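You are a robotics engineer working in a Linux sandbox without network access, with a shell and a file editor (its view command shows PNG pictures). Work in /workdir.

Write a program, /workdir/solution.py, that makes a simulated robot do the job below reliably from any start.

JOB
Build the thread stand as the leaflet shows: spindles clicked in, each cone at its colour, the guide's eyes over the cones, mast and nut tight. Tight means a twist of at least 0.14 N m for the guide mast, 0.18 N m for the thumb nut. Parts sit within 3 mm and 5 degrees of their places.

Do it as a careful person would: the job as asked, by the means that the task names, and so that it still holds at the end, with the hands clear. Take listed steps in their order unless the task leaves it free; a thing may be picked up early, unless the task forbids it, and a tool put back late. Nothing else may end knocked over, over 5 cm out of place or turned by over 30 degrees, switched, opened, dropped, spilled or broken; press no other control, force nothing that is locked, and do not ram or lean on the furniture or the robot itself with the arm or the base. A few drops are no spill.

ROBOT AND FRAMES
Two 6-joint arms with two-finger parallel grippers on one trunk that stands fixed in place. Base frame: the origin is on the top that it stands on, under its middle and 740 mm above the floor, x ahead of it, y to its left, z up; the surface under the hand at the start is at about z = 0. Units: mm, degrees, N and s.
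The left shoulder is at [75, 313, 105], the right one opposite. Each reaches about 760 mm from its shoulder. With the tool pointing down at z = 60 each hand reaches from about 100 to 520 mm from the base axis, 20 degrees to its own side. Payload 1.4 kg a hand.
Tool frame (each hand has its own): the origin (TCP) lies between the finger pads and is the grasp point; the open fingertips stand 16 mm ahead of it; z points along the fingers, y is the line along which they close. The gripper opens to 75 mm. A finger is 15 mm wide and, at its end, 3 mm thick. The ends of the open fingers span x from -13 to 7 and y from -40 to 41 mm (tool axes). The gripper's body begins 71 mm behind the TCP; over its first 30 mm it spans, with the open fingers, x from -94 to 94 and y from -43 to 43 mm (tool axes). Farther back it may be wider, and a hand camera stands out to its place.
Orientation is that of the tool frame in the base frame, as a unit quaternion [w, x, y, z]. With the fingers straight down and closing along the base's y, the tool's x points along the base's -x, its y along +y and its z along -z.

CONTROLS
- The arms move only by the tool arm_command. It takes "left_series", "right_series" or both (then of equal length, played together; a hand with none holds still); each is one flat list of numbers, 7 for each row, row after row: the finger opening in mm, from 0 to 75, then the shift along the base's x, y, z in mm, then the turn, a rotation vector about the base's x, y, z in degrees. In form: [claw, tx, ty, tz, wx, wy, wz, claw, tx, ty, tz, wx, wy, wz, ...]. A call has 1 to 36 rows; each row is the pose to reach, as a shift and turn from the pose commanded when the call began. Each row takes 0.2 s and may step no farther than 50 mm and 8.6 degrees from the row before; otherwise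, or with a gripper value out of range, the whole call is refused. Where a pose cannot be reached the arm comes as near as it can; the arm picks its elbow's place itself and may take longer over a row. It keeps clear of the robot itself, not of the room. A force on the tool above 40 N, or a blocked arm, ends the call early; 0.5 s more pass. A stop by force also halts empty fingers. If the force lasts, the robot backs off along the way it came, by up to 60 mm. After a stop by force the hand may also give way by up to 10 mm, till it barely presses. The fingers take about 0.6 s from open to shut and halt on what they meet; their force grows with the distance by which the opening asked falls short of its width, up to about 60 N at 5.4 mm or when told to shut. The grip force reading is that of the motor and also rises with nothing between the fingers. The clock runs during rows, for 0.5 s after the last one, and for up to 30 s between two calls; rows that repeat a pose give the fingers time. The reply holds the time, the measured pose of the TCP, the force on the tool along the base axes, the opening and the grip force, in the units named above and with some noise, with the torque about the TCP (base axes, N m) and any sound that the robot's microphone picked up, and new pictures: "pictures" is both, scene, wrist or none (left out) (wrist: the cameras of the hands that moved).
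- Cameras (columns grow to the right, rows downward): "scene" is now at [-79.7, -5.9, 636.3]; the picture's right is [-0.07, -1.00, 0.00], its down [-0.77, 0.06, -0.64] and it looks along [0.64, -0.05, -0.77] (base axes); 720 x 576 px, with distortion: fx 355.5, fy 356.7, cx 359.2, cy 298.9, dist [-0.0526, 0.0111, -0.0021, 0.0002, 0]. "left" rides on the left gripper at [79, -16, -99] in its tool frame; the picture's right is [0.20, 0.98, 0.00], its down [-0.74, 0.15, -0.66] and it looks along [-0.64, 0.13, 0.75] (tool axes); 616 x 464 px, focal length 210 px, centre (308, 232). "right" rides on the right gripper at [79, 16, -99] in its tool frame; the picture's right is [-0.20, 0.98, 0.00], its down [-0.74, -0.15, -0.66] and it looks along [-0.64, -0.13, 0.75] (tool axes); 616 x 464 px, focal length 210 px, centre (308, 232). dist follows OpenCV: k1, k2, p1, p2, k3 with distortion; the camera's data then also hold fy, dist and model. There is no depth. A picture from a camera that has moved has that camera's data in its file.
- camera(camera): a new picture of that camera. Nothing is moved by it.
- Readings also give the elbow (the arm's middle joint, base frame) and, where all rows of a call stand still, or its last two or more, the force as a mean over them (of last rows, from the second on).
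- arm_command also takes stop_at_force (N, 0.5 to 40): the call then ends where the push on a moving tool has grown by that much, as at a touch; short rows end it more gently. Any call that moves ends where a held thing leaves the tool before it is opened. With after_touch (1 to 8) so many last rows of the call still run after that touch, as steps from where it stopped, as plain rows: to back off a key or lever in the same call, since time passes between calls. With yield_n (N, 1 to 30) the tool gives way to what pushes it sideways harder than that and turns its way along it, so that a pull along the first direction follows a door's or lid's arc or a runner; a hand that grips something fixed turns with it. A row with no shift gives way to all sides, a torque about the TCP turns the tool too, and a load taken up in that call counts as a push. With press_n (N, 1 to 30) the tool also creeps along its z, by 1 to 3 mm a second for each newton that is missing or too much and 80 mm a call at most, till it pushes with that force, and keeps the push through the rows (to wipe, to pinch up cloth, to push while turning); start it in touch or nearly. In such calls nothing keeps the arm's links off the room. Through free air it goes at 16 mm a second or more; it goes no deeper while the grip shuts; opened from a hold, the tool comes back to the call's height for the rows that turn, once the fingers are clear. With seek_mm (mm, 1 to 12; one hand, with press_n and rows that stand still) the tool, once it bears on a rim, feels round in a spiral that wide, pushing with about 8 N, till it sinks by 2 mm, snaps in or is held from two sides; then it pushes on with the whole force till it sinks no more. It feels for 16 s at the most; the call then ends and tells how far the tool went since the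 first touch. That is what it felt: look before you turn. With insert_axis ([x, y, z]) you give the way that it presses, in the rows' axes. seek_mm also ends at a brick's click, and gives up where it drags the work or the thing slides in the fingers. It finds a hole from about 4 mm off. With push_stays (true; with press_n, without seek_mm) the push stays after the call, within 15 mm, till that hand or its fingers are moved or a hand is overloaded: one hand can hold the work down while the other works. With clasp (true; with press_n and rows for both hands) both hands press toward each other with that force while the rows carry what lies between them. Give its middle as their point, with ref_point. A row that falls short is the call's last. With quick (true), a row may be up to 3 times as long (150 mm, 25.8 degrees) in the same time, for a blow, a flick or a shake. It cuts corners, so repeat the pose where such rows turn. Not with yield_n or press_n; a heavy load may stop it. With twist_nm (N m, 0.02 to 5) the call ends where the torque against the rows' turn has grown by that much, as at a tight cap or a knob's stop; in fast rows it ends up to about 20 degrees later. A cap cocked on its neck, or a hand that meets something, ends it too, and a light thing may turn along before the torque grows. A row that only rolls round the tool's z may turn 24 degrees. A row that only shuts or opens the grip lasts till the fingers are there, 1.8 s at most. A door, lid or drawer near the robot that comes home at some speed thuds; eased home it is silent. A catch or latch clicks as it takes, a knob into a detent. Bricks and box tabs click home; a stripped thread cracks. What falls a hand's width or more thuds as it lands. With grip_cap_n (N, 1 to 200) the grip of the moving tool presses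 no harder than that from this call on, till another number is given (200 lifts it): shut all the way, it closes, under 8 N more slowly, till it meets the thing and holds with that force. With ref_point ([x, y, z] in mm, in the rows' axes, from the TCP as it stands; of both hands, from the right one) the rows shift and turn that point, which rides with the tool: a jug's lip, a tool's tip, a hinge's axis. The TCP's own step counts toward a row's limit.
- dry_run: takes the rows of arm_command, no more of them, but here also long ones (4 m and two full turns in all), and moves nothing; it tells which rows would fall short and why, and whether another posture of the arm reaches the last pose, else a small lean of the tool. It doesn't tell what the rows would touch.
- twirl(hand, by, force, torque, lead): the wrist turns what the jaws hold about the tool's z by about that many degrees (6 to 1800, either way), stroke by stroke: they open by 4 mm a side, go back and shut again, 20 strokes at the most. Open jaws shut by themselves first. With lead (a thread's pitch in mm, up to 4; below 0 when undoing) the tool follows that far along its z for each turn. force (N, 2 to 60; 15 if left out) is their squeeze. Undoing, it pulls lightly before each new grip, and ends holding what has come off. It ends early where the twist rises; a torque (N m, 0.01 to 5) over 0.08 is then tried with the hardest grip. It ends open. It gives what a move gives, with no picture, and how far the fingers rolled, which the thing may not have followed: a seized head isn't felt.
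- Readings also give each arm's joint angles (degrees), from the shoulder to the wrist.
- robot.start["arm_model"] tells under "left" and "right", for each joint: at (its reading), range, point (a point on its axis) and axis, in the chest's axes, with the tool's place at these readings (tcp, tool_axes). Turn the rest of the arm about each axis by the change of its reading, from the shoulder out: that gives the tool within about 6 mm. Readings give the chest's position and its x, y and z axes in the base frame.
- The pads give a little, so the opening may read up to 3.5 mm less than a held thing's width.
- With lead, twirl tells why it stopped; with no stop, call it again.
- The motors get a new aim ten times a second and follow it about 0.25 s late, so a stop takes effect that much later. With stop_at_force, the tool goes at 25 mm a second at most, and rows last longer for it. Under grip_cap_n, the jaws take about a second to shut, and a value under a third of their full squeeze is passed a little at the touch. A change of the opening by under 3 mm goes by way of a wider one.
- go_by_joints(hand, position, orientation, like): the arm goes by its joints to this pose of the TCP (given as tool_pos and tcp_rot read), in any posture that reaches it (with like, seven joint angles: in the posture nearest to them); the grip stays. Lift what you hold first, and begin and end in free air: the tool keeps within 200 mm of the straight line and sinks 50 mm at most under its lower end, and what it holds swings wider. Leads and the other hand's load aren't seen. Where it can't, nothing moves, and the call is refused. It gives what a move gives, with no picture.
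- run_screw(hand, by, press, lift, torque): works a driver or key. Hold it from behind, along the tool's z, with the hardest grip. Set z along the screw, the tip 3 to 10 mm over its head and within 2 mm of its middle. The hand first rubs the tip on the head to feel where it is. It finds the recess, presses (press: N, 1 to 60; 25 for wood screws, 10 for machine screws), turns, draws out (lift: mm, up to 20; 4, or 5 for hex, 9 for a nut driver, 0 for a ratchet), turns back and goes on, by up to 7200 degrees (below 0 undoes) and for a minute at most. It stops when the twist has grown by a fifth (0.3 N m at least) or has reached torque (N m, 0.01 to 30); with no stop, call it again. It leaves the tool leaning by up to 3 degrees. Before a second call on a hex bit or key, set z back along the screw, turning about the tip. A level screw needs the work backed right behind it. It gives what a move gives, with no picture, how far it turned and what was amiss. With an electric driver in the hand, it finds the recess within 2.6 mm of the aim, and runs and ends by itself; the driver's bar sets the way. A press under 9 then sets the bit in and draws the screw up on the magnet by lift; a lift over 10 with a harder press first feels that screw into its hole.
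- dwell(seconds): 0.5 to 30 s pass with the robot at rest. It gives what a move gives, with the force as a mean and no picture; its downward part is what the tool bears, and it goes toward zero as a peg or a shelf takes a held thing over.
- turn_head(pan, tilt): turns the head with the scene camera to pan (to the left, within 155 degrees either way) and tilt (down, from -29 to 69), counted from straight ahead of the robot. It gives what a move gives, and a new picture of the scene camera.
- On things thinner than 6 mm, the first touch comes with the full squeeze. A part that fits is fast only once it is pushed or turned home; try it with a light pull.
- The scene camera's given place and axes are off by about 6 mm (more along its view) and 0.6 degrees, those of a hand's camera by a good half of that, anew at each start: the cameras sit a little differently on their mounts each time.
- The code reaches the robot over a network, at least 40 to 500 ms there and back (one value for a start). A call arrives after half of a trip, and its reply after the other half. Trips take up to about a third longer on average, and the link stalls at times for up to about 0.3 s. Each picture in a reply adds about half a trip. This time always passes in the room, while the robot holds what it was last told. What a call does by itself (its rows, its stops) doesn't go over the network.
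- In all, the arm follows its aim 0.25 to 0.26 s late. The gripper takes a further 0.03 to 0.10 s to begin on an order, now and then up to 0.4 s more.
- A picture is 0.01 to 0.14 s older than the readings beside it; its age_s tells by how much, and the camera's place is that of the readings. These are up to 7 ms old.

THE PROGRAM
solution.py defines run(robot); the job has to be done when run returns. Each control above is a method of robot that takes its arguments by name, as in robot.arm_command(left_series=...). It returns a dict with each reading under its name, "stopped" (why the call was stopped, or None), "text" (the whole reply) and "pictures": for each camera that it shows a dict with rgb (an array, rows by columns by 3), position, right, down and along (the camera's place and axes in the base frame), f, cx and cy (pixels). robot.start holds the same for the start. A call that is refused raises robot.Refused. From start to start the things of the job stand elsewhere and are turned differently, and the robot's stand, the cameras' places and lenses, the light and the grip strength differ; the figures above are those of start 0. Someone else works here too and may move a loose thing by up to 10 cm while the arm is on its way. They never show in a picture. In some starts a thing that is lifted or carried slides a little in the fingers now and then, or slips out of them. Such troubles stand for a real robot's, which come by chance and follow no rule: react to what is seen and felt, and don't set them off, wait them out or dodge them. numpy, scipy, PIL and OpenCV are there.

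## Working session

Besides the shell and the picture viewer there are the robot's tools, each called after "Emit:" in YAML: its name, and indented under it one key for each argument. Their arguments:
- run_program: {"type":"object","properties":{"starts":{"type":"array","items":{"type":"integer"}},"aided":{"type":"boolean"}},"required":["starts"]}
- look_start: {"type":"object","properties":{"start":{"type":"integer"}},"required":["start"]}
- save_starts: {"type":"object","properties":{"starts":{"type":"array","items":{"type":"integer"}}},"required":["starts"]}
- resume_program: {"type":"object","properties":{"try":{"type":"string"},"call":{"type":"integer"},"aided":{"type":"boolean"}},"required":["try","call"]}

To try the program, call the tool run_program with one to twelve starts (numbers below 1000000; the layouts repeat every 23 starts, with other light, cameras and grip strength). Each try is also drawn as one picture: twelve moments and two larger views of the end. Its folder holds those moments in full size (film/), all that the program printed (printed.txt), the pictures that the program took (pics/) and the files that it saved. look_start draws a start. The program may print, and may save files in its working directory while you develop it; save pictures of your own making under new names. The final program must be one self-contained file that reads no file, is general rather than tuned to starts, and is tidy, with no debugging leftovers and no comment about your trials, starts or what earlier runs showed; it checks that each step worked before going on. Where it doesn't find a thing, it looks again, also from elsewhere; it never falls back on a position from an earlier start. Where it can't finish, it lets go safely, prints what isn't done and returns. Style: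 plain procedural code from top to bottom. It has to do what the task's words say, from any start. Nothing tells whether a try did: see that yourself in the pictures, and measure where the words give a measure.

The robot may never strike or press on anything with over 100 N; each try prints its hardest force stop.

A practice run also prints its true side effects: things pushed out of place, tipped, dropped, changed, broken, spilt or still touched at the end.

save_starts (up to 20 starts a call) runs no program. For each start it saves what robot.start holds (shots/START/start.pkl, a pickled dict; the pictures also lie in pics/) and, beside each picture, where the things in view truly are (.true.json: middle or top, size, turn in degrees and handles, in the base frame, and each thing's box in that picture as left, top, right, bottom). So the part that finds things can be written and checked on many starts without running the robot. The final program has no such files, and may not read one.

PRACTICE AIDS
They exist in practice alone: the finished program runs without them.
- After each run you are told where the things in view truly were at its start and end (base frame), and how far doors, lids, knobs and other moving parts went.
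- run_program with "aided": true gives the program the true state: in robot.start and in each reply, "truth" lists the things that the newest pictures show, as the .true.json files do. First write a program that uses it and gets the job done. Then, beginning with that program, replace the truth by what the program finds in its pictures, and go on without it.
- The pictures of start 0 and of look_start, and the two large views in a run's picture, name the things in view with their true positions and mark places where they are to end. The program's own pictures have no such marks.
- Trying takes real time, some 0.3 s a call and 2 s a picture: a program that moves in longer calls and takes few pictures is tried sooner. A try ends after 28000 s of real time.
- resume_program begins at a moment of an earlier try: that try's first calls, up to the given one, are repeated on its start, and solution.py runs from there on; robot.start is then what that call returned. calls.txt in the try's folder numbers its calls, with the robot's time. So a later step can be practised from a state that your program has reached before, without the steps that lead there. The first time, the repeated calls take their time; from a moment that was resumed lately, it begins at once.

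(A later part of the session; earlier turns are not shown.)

```bash
cd /workdir; cat src/p3*
```

```text
# ------------------------------------------------------------------ pictures

TINTS = ("steel", "grey", "dark", "light", "brass") + COLOURS
WOOD = {}
POSTS = np.array([[0, 0, 0, *UP, 90, 52, 40], [0, 0, 60, -0.28, 0, 0.96, 300, 24, 24]]
                 + [[*SHOULDER[hand][:2], 0, *UP, 135, 46, 46] for hand in SIDE]
                 + [[SHOULDER[hand][0], SHOULDER[hand][1] + aside, 0, *UP, 4, 50, 50] for hand in SIDE for aside in (-70, 70)])
SAMPLES = np.random.default_rng(0).standard_normal((1500, 6))
NEAR_FINGER = np.array([(6, 0, 16), (6, 3, 16), (-4, 0, 16), (6, 26, -60), (6, 2, -60), (-48, 0, -22),
                        (-70, 0, -60), (-14, 38, -66)], float)
PALM_CORNERS = np.array([(x, y * half, z) for y in (-1, 1) for x, half, z in (
    (2, 46, -72), (2, 46, -90), (-14, 46, -58), (-94, 46, -54), (-40, 56, -90), (-14, 40, -150))], float)


def project(view, local):
    """Pixels of points given in the camera's frame."""
    depth = np.maximum(local[..., 2], 5)
    x, y = local[..., 0] / depth, local[..., 1] / depth
    if view["dist"].any():
        k1, k2, p1, p2 = view["dist"][:4]
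        r2 = np.minimum(x * x + y * y, 4)
        scale = 1 + r2 * (k1 + k2 * r2) + 2 * p1 * y + 2 * p2 * x
        x, y = x * scale + p2 * r2, y * scale + p1 * r2
    lens = view["lens"]
    return np.stack([x * lens[0, 0] + lens[0, 2], y * lens[1, 1] + lens[1, 2]], -1)


def pixels_of(view, points):
    eye, axes = camera_pose(view)
    return project(view, (points - eye) @ axes)


def points_at_height(view, pixels, height):
    """Where the pixels' rays come down to a height; far away for rays that do not."""
    eye, axes = camera_pose(view)
    flat = cv2.undistortPoints(np.array(pixels, float).reshape(-1, 1, 2), view["lens"], view["dist"])[:, 0]
    rays = np.c_[flat, np.ones(len(flat))] @ axes.T
    return eye + rays * (abs(eye[2] - height) / np.maximum(-rays[:, 2:], 1e-3))


def on_table(points):
    return (points[:, 0] > 20) & (points[:, 0] < 700) & (points[:, 1] > -720) & (points[:, 1] < 900)


def robot_mask(view):
    """The pixels that the robot itself fills, and the picture's rim."""
    mask = np.ones(view["rgb"].shape[:2], np.uint8)
    mask[4:-4, 4:-4] = 0
    eye, axes = camera_pose(view)
    for hand, arm in ARMS.items():
        if hand == view["camera"]:
            seat = camera_seat(hand)
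            finger = NEAR_FINGER + [0, arm["gap"] / 2, 0]
            for corners in (finger, finger * [1, -1, 1], PALM_CORNERS):
                hull = cv2.convexHull(project(view, (corners - seat[0]) @ seat[1]).round().astype(np.int32))
                cv2.fillConvexPoly(mask, hull, 1)
                cv2.polylines(mask, [hull], True, 1, 4)
        else:
            balls = np.vstack(arm_balls(hand, arm["joints"], arm["gap"]))
            local = (balls[:, :3] - eye) @ axes
            for pixel, at, radius in zip(project(view, local), local, balls[:, 3]):
                if at[2] > max(60, 0.45 * norm(at)):
                    cv2.circle(mask, pixel.astype(int), int(view["lens"][0, 0] * radius * norm(at) / at[2] ** 2 + 2), 1, -1)
    return mask > 0


def tint_maps(light, red, warm):
    """How much each pixel looks like each of TINTS, from its brightness and hue relative to the wood."""
    def near(centre_red, centre_warm, inner, outer):
        return ramp(np.hypot(red - centre_red, warm - centre_warm), outer, inner)
    grey = near(-0.16, -0.3, 0.12, 0.29)
    dark = np.maximum(grey, ramp(light, -0.8, -1.3) * near(-0.1, -0.2, 0.3, 0.45)) * ramp(light, 0.05, -0.55)
    return np.stack([0 * grey, grey, dark, grey * ramp(light, -0.7, 0), near(0.17, 0.6, 0.28, 0.52),
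                     near(1.1, -0.2, 0.45, 0.9), near(-0.65, -0.9, 0.33, 0.62), near(-0.85, 0.2, 0.32, 0.62),
                     near(-0.02, 0.75, 0.28, 0.58)])


def edge_maps(tones):
    """The strength, from 0 to 1, of an edge across each of eight directions."""
    tones = tones * np.float32([1, 1.3, 1.3])
    across, down = (cv2.Sobel(tones, cv2.CV_32F, dx, 1 - dx, scale=1 / 8) for dx in (1, 0))
    xx, xy, yy = (across * across).sum(-1), (across * down).sum(-1), (down * down).sum(-1)
    maps = []
    for angle in np.arange(8) * np.pi / 8:
        c, s = float(np.cos(angle)), float(np.sin(angle))
        strength = c * c * xx + 2 * c * s * xy + s * s * yy
        maps.append(strength / (strength + 0.05 ** 2 + 4 * (xx + yy - strength)))
    return np.stack(maps)


def make_view(camera, picture):
    """A picture with its camera's data and the maps that the fits work on."""
    axes = Rotation.from_matrix(np.transpose([picture["right"], picture["down"], picture["along"]])).as_matrix()
    view = dict(camera=camera, given=(np.array(picture["position"], float), axes),
                dist=np.array(picture.get("dist", np.zeros(5)), float),
                rgb=cv2.GaussianBlur(np.float32(picture["rgb"]), (0, 0), 0.6),
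                lens=np.array([[picture["f"], 0, picture["cx"] - 0.5],
                               [0, picture.get("fy", picture["f"]), picture["cy"] - 0.5], [0, 0, 1]]))
    if camera in SIDE:
        view["joints"] = inverse(camera, chain(view["given"], invert(MOUNT[camera])))
        note_joints(camera, view["joints"])
    view["hidden"] = robot_mask(view)
    logs = np.log(view["rgb"] + 12)
    tones = np.dstack([logs.mean(-1), logs[..., 0] - logs[..., 1], logs[..., 1] - logs[..., 2]])
    rows, columns = np.array(np.nonzero(~view["hidden"][::6, ::6])) * 6
    table = tones[rows, columns][on_table(points_at_height(view, np.c_[columns, rows], 0))]
    table = table[(abs(table[:, 1] - 0.2) < 0.15) & (abs(table[:, 2] - 0.38) < 0.17)]
    if len(table) > 300:
        WOOD[camera] = np.median(table, 0)
    view["tones"] = tones - WOOD.get(camera, np.float32([4.9, 0.17, 0.32]))
    view["tints"] = tint_maps(*cv2.split(view["tones"]))
    view["edges"] = edge_maps(tones)
    return view


# ------------------------------------------------------------------ outlines

def ring(radius, spacing):
    count = max(int(2 * np.pi * radius / spacing), 10)
    angles = np.arange(count) * (2 * np.pi / count)
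    return np.array([np.cos(angles), np.sin(angles), 0 * angles]).T


def marks(points, along, outward, tint):
    """Outline samples: rows of (point, direction of the edge, outward direction, tint inside)."""
    rows = np.empty((len(points), 10))
    rows[:, :3], rows[:, 3:6], rows[:, 6:9], rows[:, 9] = points, along, outward, TINTS.index(tint)
    return rows


def moved_marks(pose, rows):
    return np.c_[rows[:, :3] @ pose[1].T + pose[0], rows[:, 3:6] @ pose[1].T, rows[:, 6:9] @ pose[1].T, rows[:, 9]]


def body_outline(body, eye, spacing):
    """The rims and flanks of a turned body that stand out for an eye given in the body's frame."""
    profile, tint, rounding = body["profile"], body["colour"], body["rounding"]
    steps = np.diff(profile, axis=0)
    normals = steps[:, ::-1] * [1, -1] / norm(steps, axis=1)[:, None]
    found = []
    for index in range(1, len(profile) - 1):
        before, after = normals[index - 1], normals[index]
        if before[0] * after[1] - before[1] * after[0] > 0:
            corner = profile[index] - rounding * (before + after) / (1 + before @ after)
            spokes = ring(corner[0], spacing)
            sight = np.c_[spokes @ eye, np.full(len(spokes), eye[2])] - corner
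            faces = (sight @ before > 0).astype(int) + (sight @ after > 0)
            across = sight[:, ::-1] * [1, -1]
            outward = np.where(faces[:, None] == 1, across * (across @ (before + after))[:, None], before + after)
            outward = (spokes * outward[:, :1] + UP * outward[:, 1:]) / norm(outward, axis=1)[:, None]
            rows = marks(spokes * corner[0] + UP * corner[1] + rounding * outward, spokes @ rot_z(np.pi / 2), outward, tint)
            rows[faces == 2, 9] = TINTS.index("steel")
            found.append(rows[(faces == 1) | ((faces == 2) & (index in body["creases"]))])
    for (radius, height), step, normal in zip(profile, steps, normals):
        if step[1] > 2:
            cosine = (radius - normal[1] * (eye[2] - height) / normal[0]) / max(norm(eye[:2]), 1e-6)
            count = int(norm(step) / spacing) + 1
            flank = [radius, height] + step * (np.arange(count)[:, None] + 0.5) / count
            for sign in (-1, 1) if abs(cosine) < 1 else ():
                spoke = rot_z(np.arctan2(eye[1], eye[0]) + sign * np.arccos(cosine))[:, 0]
                plane = np.array([spoke, UP])
                found.append(marks(flank @ plane, step @ plane / norm(step), normal @ plane, tint))
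    return np.vstack(found)


def disc_outline(centre, radius, spacing, tint):
    spokes = ring(radius, 0.7 * spacing)
    return marks(centre + radius * spokes, spokes @ rot_z(np.pi / 2), spokes, tint)


def far_edges(half, eye, spacing, tint):
    """Those edges of a block's top face behind which the eye sees the table."""
    found = []
    for quarter in range(4):
        (outward, along, _), reach, length = rot_z(quarter * np.pi / 2).T, half[quarter % 2], half[1 - quarter % 2]
        if eye @ outward < reach:
            stations = np.arange(-0.86 * length, 0.86 * length, 2.5 * spacing)[:, None]
            found.append(marks(reach * outward + stations * along, along, outward, tint))
    return found


def shape_outline(kind, eye, spacing):
    """The outline of a part in its own frame; the rack's takes in the spindles that stand in it."""
    if kind == "plate":
        found = far_edges([PLATE_HALF] * 2, eye, spacing, "light")
        for hole, dot, colour in zip(HOLES, DOTS, PARTS["plate"]["colours"]):
            found += [disc_outline(hole, 4.9, spacing, "dark"), disc_outline(dot, 10.3, spacing, colour)]
    elif kind == "rack":
        found = far_edges(RACK_HALF, eye, spacing, "steel")
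        for name, hole in RACK_HOLES.items():
            foot = hole - PIN * UP
            found.append(moved_marks((foot, np.eye(3)), shape_outline("spindle", eye - foot, 1.5 * spacing))
                         if name in racked() else disc_outline(hole, 5.2, spacing, "steel"))
    else:
        found = [moved_marks(body["pose"], body_outline(body, (eye - body["pose"][0]) @ body["pose"][1], spacing))
                 for body in SHAPES[kind] if body["colour"]]
    rows = np.vstack(found)
    return rows[~blocked(eye, rows[:, :3], FRUSTA[kind], -0.6)]


def blocked(eye, points, frusta, margin):
    """Whether the line from each point to the eye passes through one of the frusta, grown by a margin."""
    if not len(frusta):
        return np.zeros(len(points), bool)
    rays, starts = eye - points, points[:, None] - frusta[:, :3]
    axis, length, foot, top = frusta[:, 3:6], frusta[:, 6], frusta[:, 7], frusta[:, 8]
    level, climb = (starts * axis).sum(-1), rays @ axis.T + 1e-9
    ends = (-margin - level) / climb, (length + margin - level) / climb
    first, last = np.maximum(np.minimum(*ends), 0), np.minimum(np.maximum(*ends), 1)
    radius, growth = foot + margin + (top - foot) / length * level, (top - foot) / length * climb
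    a = (rays ** 2).sum(-1)[:, None] - climb ** 2 - growth ** 2
    b = (starts * rays[:, None]).sum(-1) - level * climb - radius * growth
    c = (starts ** 2).sum(-1) - level ** 2 - radius ** 2
    least = np.min([t * (a * t + 2 * b) + c for t in (first, last, np.clip(-b / (a + 1e-9), first, last))], 0)
    return ((least < 0) & (first < last)).any(1)


def whole_outline(view, kind, pose, pitch):
    """A part's outline, sampled every few pixels: points, their outward directions in the picture, and tints."""
    eye, axes = camera_pose(view)
    local_eye = (eye - pose[0]) @ pose[1]
    rows = moved_marks(pose, shape_outline(kind, local_eye, pitch * norm(local_eye - MIDDLE[kind]) / view["lens"][0, 0]))
    local = (rows[:, :3] - eye) @ axes
    pixels = project(view, local)
    normals = (project(view, local + 0.1 * rows[:, 3:6] @ axes) - pixels)[:, ::-1] * [1, -1]
    normals *= np.sign(((project(view, local + 0.1 * rows[:, 6:9] @ axes) - pixels) * normals).sum(1))[:, None]
    normals /= norm(normals, axis=1)[:, None] + 1e-12
    return rows[:, :3], normals, rows[:, 9].astype(int)


def outline(view, kind, pose, others, pitch=2.5):
    """That much of an outline as nothing hides, and what share of the whole it is."""
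    eye, axes = camera_pose(view)
    points, normals, tints = whole_outline(view, kind, pose, pitch)
    local = (points - eye) @ axes
    shown = ~lookup(view["hidden"][None], 0, project(view, local)) & (local[:, 2] > 25)
    shown[shown] = ~blocked(eye, points[shown], others, 1.0)
    return points[shown], normals[shown], tints[shown], shown.sum() / max(len(shown), 1)


def lookup(maps, layers, pixels):
    columns = np.clip(pixels[..., 0] + 0.5, 0, maps.shape[2] - 1).astype(int)
    rows = np.clip(pixels[..., 1] + 0.5, 0, maps.shape[1] - 1).astype(int)
    return maps[layers, rows, columns]


def match(view, pixels, normals, tints, reach=1.5):
    """How well each outline sample lies on an edge that has the part's colour on its inner side."""
    directions = np.round(np.arctan2(normals[:, 1], normals[:, 0]) * 8 / np.pi).astype(int) % 8
    edge = lookup(view["edges"], directions, pixels)
    inside = lookup(view["tints"], tints, pixels - reach * normals)
    outside = lookup(view["tints"], tints, pixels + reach * normals)
    return np.where(tints == 0, edge, 0.5 * edge * (0.3 + 0.7 * inside) + 0.5 * (inside - 0.8 * outside))


def standing_frusta(*without):
    """All that is known to stand about or be held, as frusta."""
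    return np.vstack([frusta_at(part["kind"], part_pose(name)) for name, part in PARTS.items() if name not in without]
                     + [POSTS])


# ------------------------------------------------------------------ fitting a part to a picture

def pixel_rates(view, points, centre):
    """The points' pixels, and how these move with a shift of the part and a turn about its centre."""
    pixels = pixels_of(view, points)
    moves = [np.tile(unit, (len(points), 1)) for unit in np.eye(3)] + [np.cross(unit, points - centre) for unit in np.eye(3)]
    return pixels, (pixels_of(view, points + 1e-4 * np.array(moves)) - pixels) / 1e-4


def nudged(pose, change):
    return pose[0] + change[:3], turn(change[3:]) @ pose[1]


def edge_offsets(view, pixels, normals, width):
    """How far along its normal each sample lies from the likeliest edge, and how clear that edge is."""
    steps = np.arange(-5, 5.1, 0.5)
    lines = pixels[:, None] + normals[:, None] * steps[:, None]
    aside = normals[:, None, ::-1] * [0.8, -0.8]
    shades = sum(cv2.remap(view["rgb"], np.float32(lines + k * aside), None, cv2.INTER_CUBIC) for k in (-1, 0, 1)) / 3
    slope = norm(shades[:, 2:] - shades[:, :-2], axis=2) / (norm(shades, axis=2).mean(1)[:, None] + 25)
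    before, middle, after = slope[:, :-2], slope[:, 1:-1], slope[:, 2:]
    merit = np.sqrt(middle) * (middle >= before) * (middle > after) * np.exp(-0.5 * (steps[2:-2] / width) ** 2)
    best = np.arange(len(pixels)), merit.argmax(1)
    bend = np.minimum(before[best] - 2 * middle[best] + after[best], -1e-9)
    offsets = steps[2:-2][best[1]] + np.clip(0.25 * (before[best] - after[best]) / bend, -0.25, 0.25)
    return offsets, ramp(middle[best], 0.02, 0.09) * (merit[best] > 0)


def rough_fits(view, kind, pose, others, root):
    """A few poses, in units of the prior's spread, at which the outline matches best."""
    points, normals, tints, _ = outline(view, kind, pose, others, 4)
    if len(points) < 6:
        return []
    pixels, rates = pixel_rates(view, points, pose[0])
    rates = np.float32(root.T @ rates.reshape(6, -1))
    span = np.sqrt((rates ** 2).sum() / len(points))
    seeds, scale = np.zeros((1, 6)), 1.3
    while span * scale > 0.8:
        count = len(SAMPLES) if span > 3 else 300
        trials = np.vstack([seeds, seeds[np.arange(count) % len(seeds)] + scale * SAMPLES[:count]])
        moves = (np.float32(trials) @ rates).reshape(len(trials), -1, 2)
        scores = match(view, np.float32(pixels) + moves, np.float32(normals), tints).mean(1) - 0.004 * (trials ** 2).sum(1)
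        seeds = []
        while len(seeds) < 6 and scores.max() > -1:
            best = scores.argmax()
            seeds.append(trials[best])
            scores[((moves - moves[best]) ** 2).sum(2).mean(1) < 1.5 ** 2] = -1
        seeds, scale = np.array(seeds), scale / 2.5
    return list(seeds[:3])


def fine_fit(view, kind, pose, others, root, guess):
    """Slides the outline onto the picture's edges, from a guess in units of the prior's spread."""
    for width in (2.0, 1.5, 1.2):
        trial = nudged(pose, root @ guess)
        points, normals, tints, share = outline(view, kind, trial, others)
        if len(points) < 10:
            return None
        pixels, rates = pixel_rates(view, points, trial[0])
        offsets, clear = edge_offsets(view, pixels, normals, width)
        design = np.c_[(rates * normals).sum(2).T @ root, np.full(len(points), 0.15 if tints.any() else 0.35)]
        wanted = offsets + design[:, :6] @ guess
        misses = offsets
        for _ in range(4):
            weights = clear / (1 + (misses / (0.4 * width)) ** 2) ** 2 / (0.45 ** 2 + 0.05 ** 2 * len(points))
            information = design.T @ (design * weights[:, None])
            pull = design.T @ (weights * wanted)
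            solution = np.linalg.solve(information + np.eye(7), pull)
            misses = wanted - design @ solution
        guess = solution[:6]
    swell = information[:6, 6] / (information[6, 6] + 1)
    return dict(guess=guess, share=share, count=len(points), pose=nudged(pose, root @ guess),
                information=information[:6, :6] - np.outer(swell, information[6, :6]), pull=pull[:6] - swell * pull[6],
                snug=float(np.mean(np.minimum(2 * clear, 1) / (1 + (misses / 0.8) ** 4))),
                score=float(match(view, pixels, normals, tints).mean()))


def evidence(fit, cov):
    """The log likelihood of a fit under a prior of this covariance."""
    spread = np.eye(6) + cov @ fit["information"]
    return (fit["pull"] @ np.linalg.solve(spread, cov @ fit["pull"]) - np.linalg.slogdet(spread)[1]) / 2


def best_fit(view, kind, pose, others, firm, slide=np.zeros((6, 1))):
    """The likeliest fit of a part whose pose has the covariance firm, unless it has slid in the modes of slide."""
    root = np.linalg.cholesky(firm + slide @ slide.T)
    whiten = np.linalg.inv(root)
    guesses = rough_fits(view, kind, pose, others, root) + [np.zeros(6)] * bool(slide.any())
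    fits = list(filter(None, (fine_fit(view, kind, pose, others, root, guess) for guess in guesses)))
    for fit in fits:
        slid = evidence(fit, np.eye(6)) > evidence(fit, whiten @ firm @ whiten.T) + 6
        fit.update(whiten=whiten, slid=slid, merit=fit["snug"] + fit["score"] - 0.008 * norm(fit["guess"]) ** 2 - 0.03 * slid)
    return max(fits, key=lambda fit: fit["merit"], default=None)


def measure(view, name, least=0.45, loose=np.zeros((6, 1)), learn=True):
    """Fits a part to a picture and takes the fit in. True: seen, False: not there, None: not in view.

    The part may have slid in the modes of loose; the fit itself tells whether it has. A hand's camera
    shows what that hand holds always in the same way, so only the first few such close-ups count.
    """
    part, pose, camera = PARTS[name], part_pose(name), camera_pose(view)
    others = standing_frusta(name, *(racked() if name == "rack" else ()))
    points, _, _, share = outline(view, part["kind"], pose, others)
    if len(points) < 12 or share < 0.15:
        return None
    rows = sensitivity(lambda: chain(camera, chain(invert(camera_pose(view)), part_pose(name))),
                       [name, view["camera"], part["holder"]])
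    blur = np.diag(pose_spread(0.05 + 0.12 * norm(pose[0] - camera[0]) / view["lens"][0, 0], 0.2, 0.08, 0.08) ** 2)
    fit = best_fit(view, part["kind"], pose, others, rows @ BELIEF["cov"] @ rows.T + blur,
                   rows[:, BELIEF["slots"][name]] @ loose)
    if not fit:
        return None
    view.setdefault("fits", {})[name] = f"{fit['snug']:.2f}/{fit['score']:.2f}/{share:.1f}/{norm(fit['guess']):.1f}" + " SLID" * bool(fit["slid"])  # dbg
    least -= 0.08 * (part["kind"] in ("spindle", "rack"))
    if fit["snug"] < least or (fit["score"] < 0.7 * least and fit["snug"] < 0.8) or norm(fit["guess"]) > 6:
        if share < 0.5:
            return None
        part["misses"] += 1
        return False
    part.update(misses=0, close_ups=part["close_ups"] + 1 if part["holder"] == view["camera"] and not fit["slid"] else 0)
    if learn and not part["unsure"] and part["close_ups"] < 4:
        doubt(name, loose * fit["slid"])
        soften = np.linalg.inv(np.eye(6) + fit["information"] @ fit["whiten"] @ blur @ fit["whiten"].T)
        fuse(fit["whiten"] @ rows, soften @ fit["information"], soften @ fit["pull"])
    return True
```

```bash
cd /workdir; cat src/p4*
```

```text
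# ------------------------------------------------------------------ finding things on the table

BOXES = {}
TABLE_ENDS = {}
LEAFLET_HALF = 210
TABLE_GRID = np.mgrid[30:690:3, -750:1000:3, 0:1].reshape(3, -1).T.astype(float)
KEY_SPOTS = {"pad": ("dark", [10]), "adapter": ("dark", [17]), "guide": ("dark", [8]), "nut": ("brass", [18]),
             "mast": ("grey", [165]), "spindle": ("grey", [30, 85]), "rack": ("grey", [89]),
             **{colour: (colour, [40]) for colour in COLOURS}}
LEAST_SCORE = {"pad": 0.5, "adapter": 0.48, "guide": 0.45, "nut": 0.52, "mast": 0.48, "spindle": 0.45, "rack": 0.4,
               **{colour: 0.4 for colour in COLOURS}}
EMPTY_SPOTS = []
SOUGHT_IN_VAIN = []


def find_plate(view):
    """Finds the square of four colour dots, and so the plate and which colour belongs where."""
    dots = []
    for colour in COLOURS:
        _, _, stats, centres = cv2.connectedComponentsWithStats(np.uint8(view["tints"][TINTS.index(colour)] > 0.5))
        places = points_at_height(view, centres, PLATE_TOP)
        dots.append(places[(stats[:, 4] > 12) & (stats[:, 4] < 220) & on_table(places)])
    best = None
    for choice in np.ndindex(*map(len, dots)):
        places = np.array([dot[index] for dot, index in zip(dots, choice)])
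        spokes = (places - places.mean(0)) @ [1, 1j, 0]
        axes = rot_z(np.angle(-np.sum(spokes ** 4)) / 4)
        misses = norm((places - places.mean(0)) @ axes - DOTS[:, None], axis=2)
        if best is None or misses.min(1).max() < best[0]:
            best = misses.min(1).max(), (places.mean(0), axes), [COLOURS[index] for index in misses.argmin(1)]
    if best is None or best[0] > 9:
        return False
    set_part("plate", "plate", best[1], pose_spread(12, 0.7, 0.05, 2))
    PARTS["plate"]["colours"] = best[2]
    return bool(measure(view, "plate"))


def find_table(view):
    """Notes where the wood ends on either side. Nothing is sought or set down beyond that, and a wall is close to the left end."""
    for hand, side in SIDE.items():
        grid = np.mgrid[400:720:20, 360:1100:5, 0:1].T[0] * [1, side, 1]
        wood = lookup(view["tints"], TINTS.index("grey"), pixels_of(view, grid)) < 0.4
        TABLE_ENDS[hand] = grid[np.cumsum(wood.mean(1) - 0.6).argmax(), 0, 1]
    BOXES["side wall"] = (np.array([0, TABLE_ENDS["left"] + 140, 400]), np.eye(3)), np.array([1500, 100, 500])


def find_leaflet(view):
    """Notes the leaflet's foot line behind the plate, so that the hands keep off it."""
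    centre = part_pose("plate")[0]
    grid = np.mgrid[125:500:4, -330:331:10, 0:1].T[0] + [*centre[:2], 0]
    paper = lookup(view["tints"], TINTS.index("grey"), pixels_of(view, grid))
    runs = np.lib.stride_tricks.sliding_window_view(paper, 8, axis=1).min(2) > 0.4
    feet = grid[np.arange(len(grid)), runs.argmax(1)][runs.any(1)] - [0, centre[1], 0]
    inner = feet[abs(feet[:, 1]) < 150]
    if len(inner) > 15:
        slope = np.median((inner[8:, 0] - inner[:-8, 0]) / (inner[8:, 1] - inner[:-8, 1]))
        ahead = np.median(inner[:, 0] - slope * inner[:, 1])
        along, middles = feet[abs(feet[:, 0] - ahead - slope * feet[:, 1]) < 12, 1], np.arange(-120, 121, 5)
        counts = (abs(along - middles[:, None]) <= LEAFLET_HALF).sum(1)
        middles = middles[counts >= counts.max() - 1]
        axes = rot_z(-np.arctan(slope)) @ rot_y(12 * DEG)
        BOXES["leaflet"] = (([ahead, centre[1], 0] + axes @ [20, middles.mean(), 150], axes),
                            np.array([22, LEAFLET_HALF + np.ptp(middles) / 2, 160]))


def looks_alike(kind, other):
    """Whether a part of another kind could be taken for one of this kind."""
    tints = [KEY_SPOTS[kind][0], "light" if other == "plate" else KEY_SPOTS[other][0]]
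    return tints[0] in ("grey", tints[1]) or sorted(tints) == ["brass", "yellow"]


def sight_limits(view, kind, *without):
    """For each pixel, the level distance from the camera up to which a part of this kind can be made out.

    The known parts cut it short; it is nil on those that look alike, on the colour dots and on the robot.
    """
    (eye, axes), spokes, rows = camera_pose(view), ring(1, 0.4), standing_frusta(*without)
    ends = rows[:, :3] + np.outer([0, 1], rows[:, 6])[..., None] * rows[:, 3:6]
    layers = sorted(zip(norm((ends - eye)[..., :2], axis=2).min(0), rows), key=lambda layer: -layer[0])
    unlike = [name for name, part in PARTS.items() if not looks_alike(kind, part["kind"])]
    dots = [np.r_[chain(part_pose("plate"), (dot, np.eye(3)))[0], UP, 1, 11, 11] for dot in DOTS]
    limits = np.full(view["hidden"].shape, 1e4, np.float32)
    for distance, row in layers + [(0.0, row) for row in [*standing_frusta(*without, *unlike), *dots]]:
        rim = spokes[:, :2] @ np.linalg.svd(row[None, 3:6])[2][1:]
        local = (row[:3] + np.vstack([rim * row[7], rim * row[8] + row[3:6] * row[6]]) - eye) @ axes
        if local[:, 2].min() > 20:
            hull = cv2.convexHull(project(view, local).round().astype(np.int32))
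            cv2.fillConvexPoly(limits, hull, distance)
            cv2.polylines(limits, [hull], True, distance, 3)
    return limits * (cv2.dilate(np.uint8(view["hidden"]), np.ones((9, 9), np.uint8)) == 0)


def scores_at(view, kind, places, axes, limits):
    """How well the part's outline matches at each of many places; hidden stretches count a little against it.

    A few samples of the outline sort out the hopeless places first.
    """
    scores, distances = np.zeros(len(places)), norm((places - camera_pose(view)[0])[:, :2], axis=1)
    cells = pixels_of(view, places) // (0.35 * view["lens"][0, 0]) @ [1000, 1]
    for cell in np.unique(cells):
        group = np.nonzero(cells == cell)[0]
        middle = places[group].mean(0)
        whole = whole_outline(view, kind, (middle, axes), 3)
        for step in (len(whole[0]) // 14 + 1, 1):
            points, normals, tints = (column[::step] for column in whole)
            pixels = pixels_of(view, points + (places[group] - middle)[:, None])
            shown = lookup(limits[None], 0, pixels) > distances[group, None]
            scores[group] = (match(view, pixels, normals, tints) * shown).sum(1) / (0.75 * shown.sum(1) + 0.25 * len(points) + 1)
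            group = group[scores[group] > 0.25]
    return scores


def over_plate(places, margin=0.0):
    return abs((places - part_pose("plate")[0]) @ part_pose("plate")[1])[..., :2].max(-1) < PLATE_HALF + margin


def within_table(places, margin):
    return (places[..., 1] > TABLE_ENDS["right"] + margin) & (places[..., 1] < TABLE_ENDS["left"] - margin)


def vacant_spots(view, name, without):
    """The spots in a camera's range at which a part may lie: on the table or, once it was lost, on the plate."""
    spots = TABLE_GRID[(view["camera"] == "scene") | (norm((TABLE_GRID - camera_pose(view)[0])[:, :2], axis=1) < 420)]
    free = within_table(spots, 20) & (~over_plate(spots, 8) | (over_plate(spots, -8) & (name in LOST)))
    if "leaflet" in BOXES:
        (middle, axes), half = BOXES["leaflet"]
        local = (spots - middle) @ axes
        free &= (local[:, 0] < -half[0] - 18) | (abs(local[:, 1]) > half[1] + local[:, 0])
    for row in standing_frusta("plate", *without):
        if row[2] < 12 and row[5] > 0.9:
            free &= (spots[:, 0] - row[0]) ** 2 + (spots[:, 1] - row[1]) ** 2 > (row[7] + 5) ** 2
    return spots[free] + PLATE_TOP * over_plate(spots[free])[:, None] * UP


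def candidates(view, name, spots, limits):
    """For each way in which a part may rest, the few poses at which its outline matches a picture best.

    Only such poses are scored in which the part's first and last key spot show the right colour.
    """
    kind, chosen = PART_KINDS[name], []
    tint, heights = KEY_SPOTS[kind]
    keys = np.outer(heights, UP) + ([RACK_HOLES[spindle] for spindle in racked()] if kind == "rack" else 0)
    slack = np.ones((9, 9) if kind in COLOURS else (5, 5), np.uint8)
    shade = cv2.dilate(view["tints"][TINTS.index(tint)] * (limits > 0), slack)[None] > 0.3
    for lean_deg in RESTING_LEANS_DEG[kind][:None if name in LOST else 1]:
        place, axes = standing_on(kind, np.zeros(3), rot_y(lean_deg * DEG))
        place -= (place + axes @ keys[0]) * [1, 1, 0]
        hits, found = spots[lookup(shade, 0, pixels_of(view, spots + place + axes @ keys[0]))], []
        span, step = {"rack": (360 if name in PARTS else 180, 3), "guide": (90, 3)}.get(kind, (360, 300 / MIDDLE[kind][2] if lean_deg % 180 else 360))
        for spin in map(rot_z, np.arange(0, span, step) * DEG):
            places = hits + spin @ place
            places = places[lookup(shade, 0, pixels_of(view, places + spin @ axes @ keys[-1]))]
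            scores = scores_at(view, kind, places, spin @ axes, limits)
            found += [(scores[k], (places[k], spin @ axes)) for k in np.nonzero(scores > 0.6 * LEAST_SCORE[kind])[0]]
        best = []
        for _, pose in sorted(found, key=lambda entry: -entry[0])[:2000]:
            if len(best) < (20 if kind == "spindle" else 5) and all(norm(pose[0] - other[0]) > 20 or norm(pose[1] - other[1]) > 1.5 for other in best):
                best.append(pose)
        chosen += best
    if kind == "spindle" and "rack" in PARTS:
        chosen += [chain(part_pose("rack"), (hole - PIN * UP, np.eye(3))) for hole in RACK_HOLES.values()]
    return chosen


def shrunk(view, factor):
    """A view with pixels so many times as large."""
    tones = cv2.GaussianBlur(view["tones"], (0, 0), 0.45 * factor - 0.44)[::factor, ::factor].copy()
    return dict(view, lens=view["lens"] / [[factor], [factor], [1]], hidden=view["hidden"][::factor, ::factor],
                tints=tint_maps(*cv2.split(tones)), edges=edge_maps(tones))


def best_nearby(kind, pose, views, others, step):
    """The score over all views and the pose that is best of many up to about a step away from this one."""
    size = norm(SKIN[kind][:, :3] - MIDDLE[kind], axis=1).mean()
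    changes = step * np.sqrt(np.linspace(0, 1, 400))[:, None] * SAMPLES[:400] / np.repeat([1, size], 3)
    scores = np.zeros(len(changes))
    for view in views:
        points, normals, tints, share = outline(view, kind, pose, others, 3)
        if len(points):
            pixels, rates = pixel_rates(view, points, middle_of(kind, pose))
            pixels = pixels + np.tensordot(changes, rates, 1)
            shown = ~lookup(view["hidden"][None], 0, pixels)
            scores += (match(view, pixels, normals, tints) * shown).mean(1) * share / (0.75 * share + 0.25)
    return scores.max() / len(views), tipped(kind, pose, changes[scores.argmax()])


def free_poses(kind, seeds, views, world):
    """The few poses around some seeds that suit several pictures best, for a part that may lean on or lie across anything."""
    jolts = SAMPLES[:30] * pose_spread(8, 8, 20, 20) + np.r_[10 * UP, 0, 0, 0]
    poses = seeds + [tipped(kind, pose, jolt) for pose, jolt in zip(itertools.cycle(seeds), jolts)]
    for factor, steps in ((4, (10, 7, 5, 4, 3)), (2, (4, 3, 2, 1.5)), (1, (3, 1.5, 1, 0.7, 0.5))):
        coarse, found = [shrunk(view, factor) for view in views], []
        for pose in poses + [end_for_end(kind, pose) for pose in poses[:2]]:
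            for step in steps:
                score, pose = best_nearby(kind, pose, coarse, world[0], step)
            afloat = abs(gaps_to(placed(pose, SKIN[kind]), world).min())
            found.append((score - 0.01 * max(afloat - 3, 0), pose))
        poses = [pose for _, pose in sorted(found, key=lambda entry: -entry[0])[:max(len(found) // 3, 6)]]
    return poses + [end_for_end(kind, poses[0])]


def one_sidedness(view, pose):
    """How unlike the two sides of a supposed spindle look, from 0 to 1; if they differ, it is rather the edge of something."""
    axis = pose[0] + np.outer(np.arange(10, 100, 8), pose[1][:, 2])
    across = np.cross(pose[1][:, 2], pose[0] - camera_pose(view)[0])
    sides = pixels_of(view, axis + np.outer([-14, 14], across / norm(across))[:, None])
    return np.ptp(lookup(view["tints"], TINTS.index("grey"), sides).mean(1))


def missing():
    """The loose parts that were never found, were lost, or were not where they should be at the last look."""
    return [name for name in PART_KINDS if name not in racked() and (name != "rack" or racked())
            and (name not in PARTS or (PARTS[name]["misses"] and not PARTS[name]["holder"]))]


def locate(name, views, radius=np.inf):
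    """Looks through some pictures for a part, around where it is expected, and takes the pose that suits them best.

    After each search in vain, a poorer match will do.
    """
    kind, without, best = PART_KINDS[name], missing() + racked() * (name == "rack"), (-np.inf, None)
    least = LEAST_SCORE[kind] - 0.06 * min(SOUGHT_IN_VAIN.count(name), 3) / np.sqrt(len(views))
    if name in ("mast", "rack") and name not in LOST:
        sights = [sight_limits(view, kind, *without, *(set(PARTS) - {"mast", *RACK_HOLES})) for view in views]
    else:
        sights = [sight_limits(view, kind, *without) for view in views]
    expected = spot_of(name) if name in PARTS else LOST.get(name, spot_of("plate"))
    others = standing_frusta(*without)
    notes = []  # dbg
    spots = vacant_spots(views[0], name, without)
    spots = spots[norm(spots - expected, axis=1) < radius + MIDDLE[kind][2]]
    poses = [pose for view, limits in zip(views, sights) for pose in candidates(view, name, spots, limits)]
    if len(views) > 1:
        poses += free_poses(kind, [part_pose(name)] + poses, views, surroundings(*without))
    for pose in poses:
        middle, scores, snugs = middle_of(kind, pose), [], []
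        modes = about(middle - pose[0], pose_spread(3, 0.3, 0.3, 3 + 10 * (kind in ("nut", "adapter"))))
        for view, limits in zip(views, sights):
            fit = best_fit(view, kind, pose, others, modes @ modes.T) or dict(pose=pose, snug=0.0)
            pose = fit["pose"]
            scores.append(scores_at(view, kind, pose[0][None], pose[1], limits)[0]
                          - (0.2 * one_sidedness(view, pose) if kind == "spindle" else 0))
            snugs.append(fit["snug"])
        score = np.mean(scores)
        if len(views) == 1:
            score -= 0.1 * sum(norm((middle - spot)[:2]) < 30 for spot in EMPTY_SPOTS)
        merit = score + 0.5 * np.mean(snugs) - norm(middle - expected) / 4000
        notes.append((round(float(merit), 2), round(float(score), 2), *middle.round().astype(int).tolist(), round(lean(pose) / DEG), round(np.arctan2(*pose[1][1::-1, 2]) / DEG)))  # dbg
        if score > least and merit > best[0]:
            best = merit, pose
    dbg("find", name, views[0]["camera"], best[1] is not None, *[n for k, n in enumerate(sorted(notes)[::-1]) if all(norm(np.subtract(n[2:], m[2:]) * [1, 1, 1, 0.3, 0.3 * (10 < n[5] < 170)]) > 9 for m in sorted(notes)[::-1][:k])][:3])
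    if best[1] is not None:
        note_found(name, best[1], views)


def resting(kind, pose):
    """The pose in which a part would come to rest on the table or the plate."""
    tip = min(np.array(RESTING_LEANS_DEG[kind]) * DEG - lean(pose), key=abs)
    hinge, spot = np.cross(UP, pose[1][:, 2]), middle_of(kind, pose) * [1, 1, 0]
    return standing_on(kind, spot + PLATE_TOP * over_plate(spot) * UP, turn(tip * hinge / (norm(hinge) + 1e-9)) @ pose[1])


def note_found(name, pose, views):
    """Takes in a part that has turned up. One that was lost stays unsure until it has been seen from two sides."""
    kind = PART_KINDS[name]
    if kind == "pad" and lean(pose) > 90 * DEG:
        pose = end_for_end(kind, pose)
    rest = resting(kind, pose)
    if kind == "spindle" and lean(pose) < 45 * DEG:
        set_part(name, kind, pose, pose_spread(2, 0.2, 2, 0), pivot=PIN)
    elif len(views) > 1 and abs(placed(pose, SKIN[kind]) - placed(rest, SKIN[kind])).max() > 6:
        set_part(name, kind, pose, pose_spread(3, 2, 3, 3), pivot=MIDDLE[kind][2])
    else:
        set_part(name, kind, rest, pose_spread(10, 0.1, 0.1, 4), pivot=MIDDLE[kind][2])
    for spindle in racked() if kind == "rack" else ():
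        set_part(spindle, "spindle", (RACK_HOLES[spindle] - PIN * UP, np.eye(3)), pose_spread(0.3, 0.2, 0.2, 0), "rack", PIN)
    for view in views:
        measure(view, name, 0.35)
    PARTS[name].update(misses=0, unsure=name in LOST and len(views) < 2)


def find_missing(view, names):
    for name in names:
        if name in missing():
            locate(name, [view])
```

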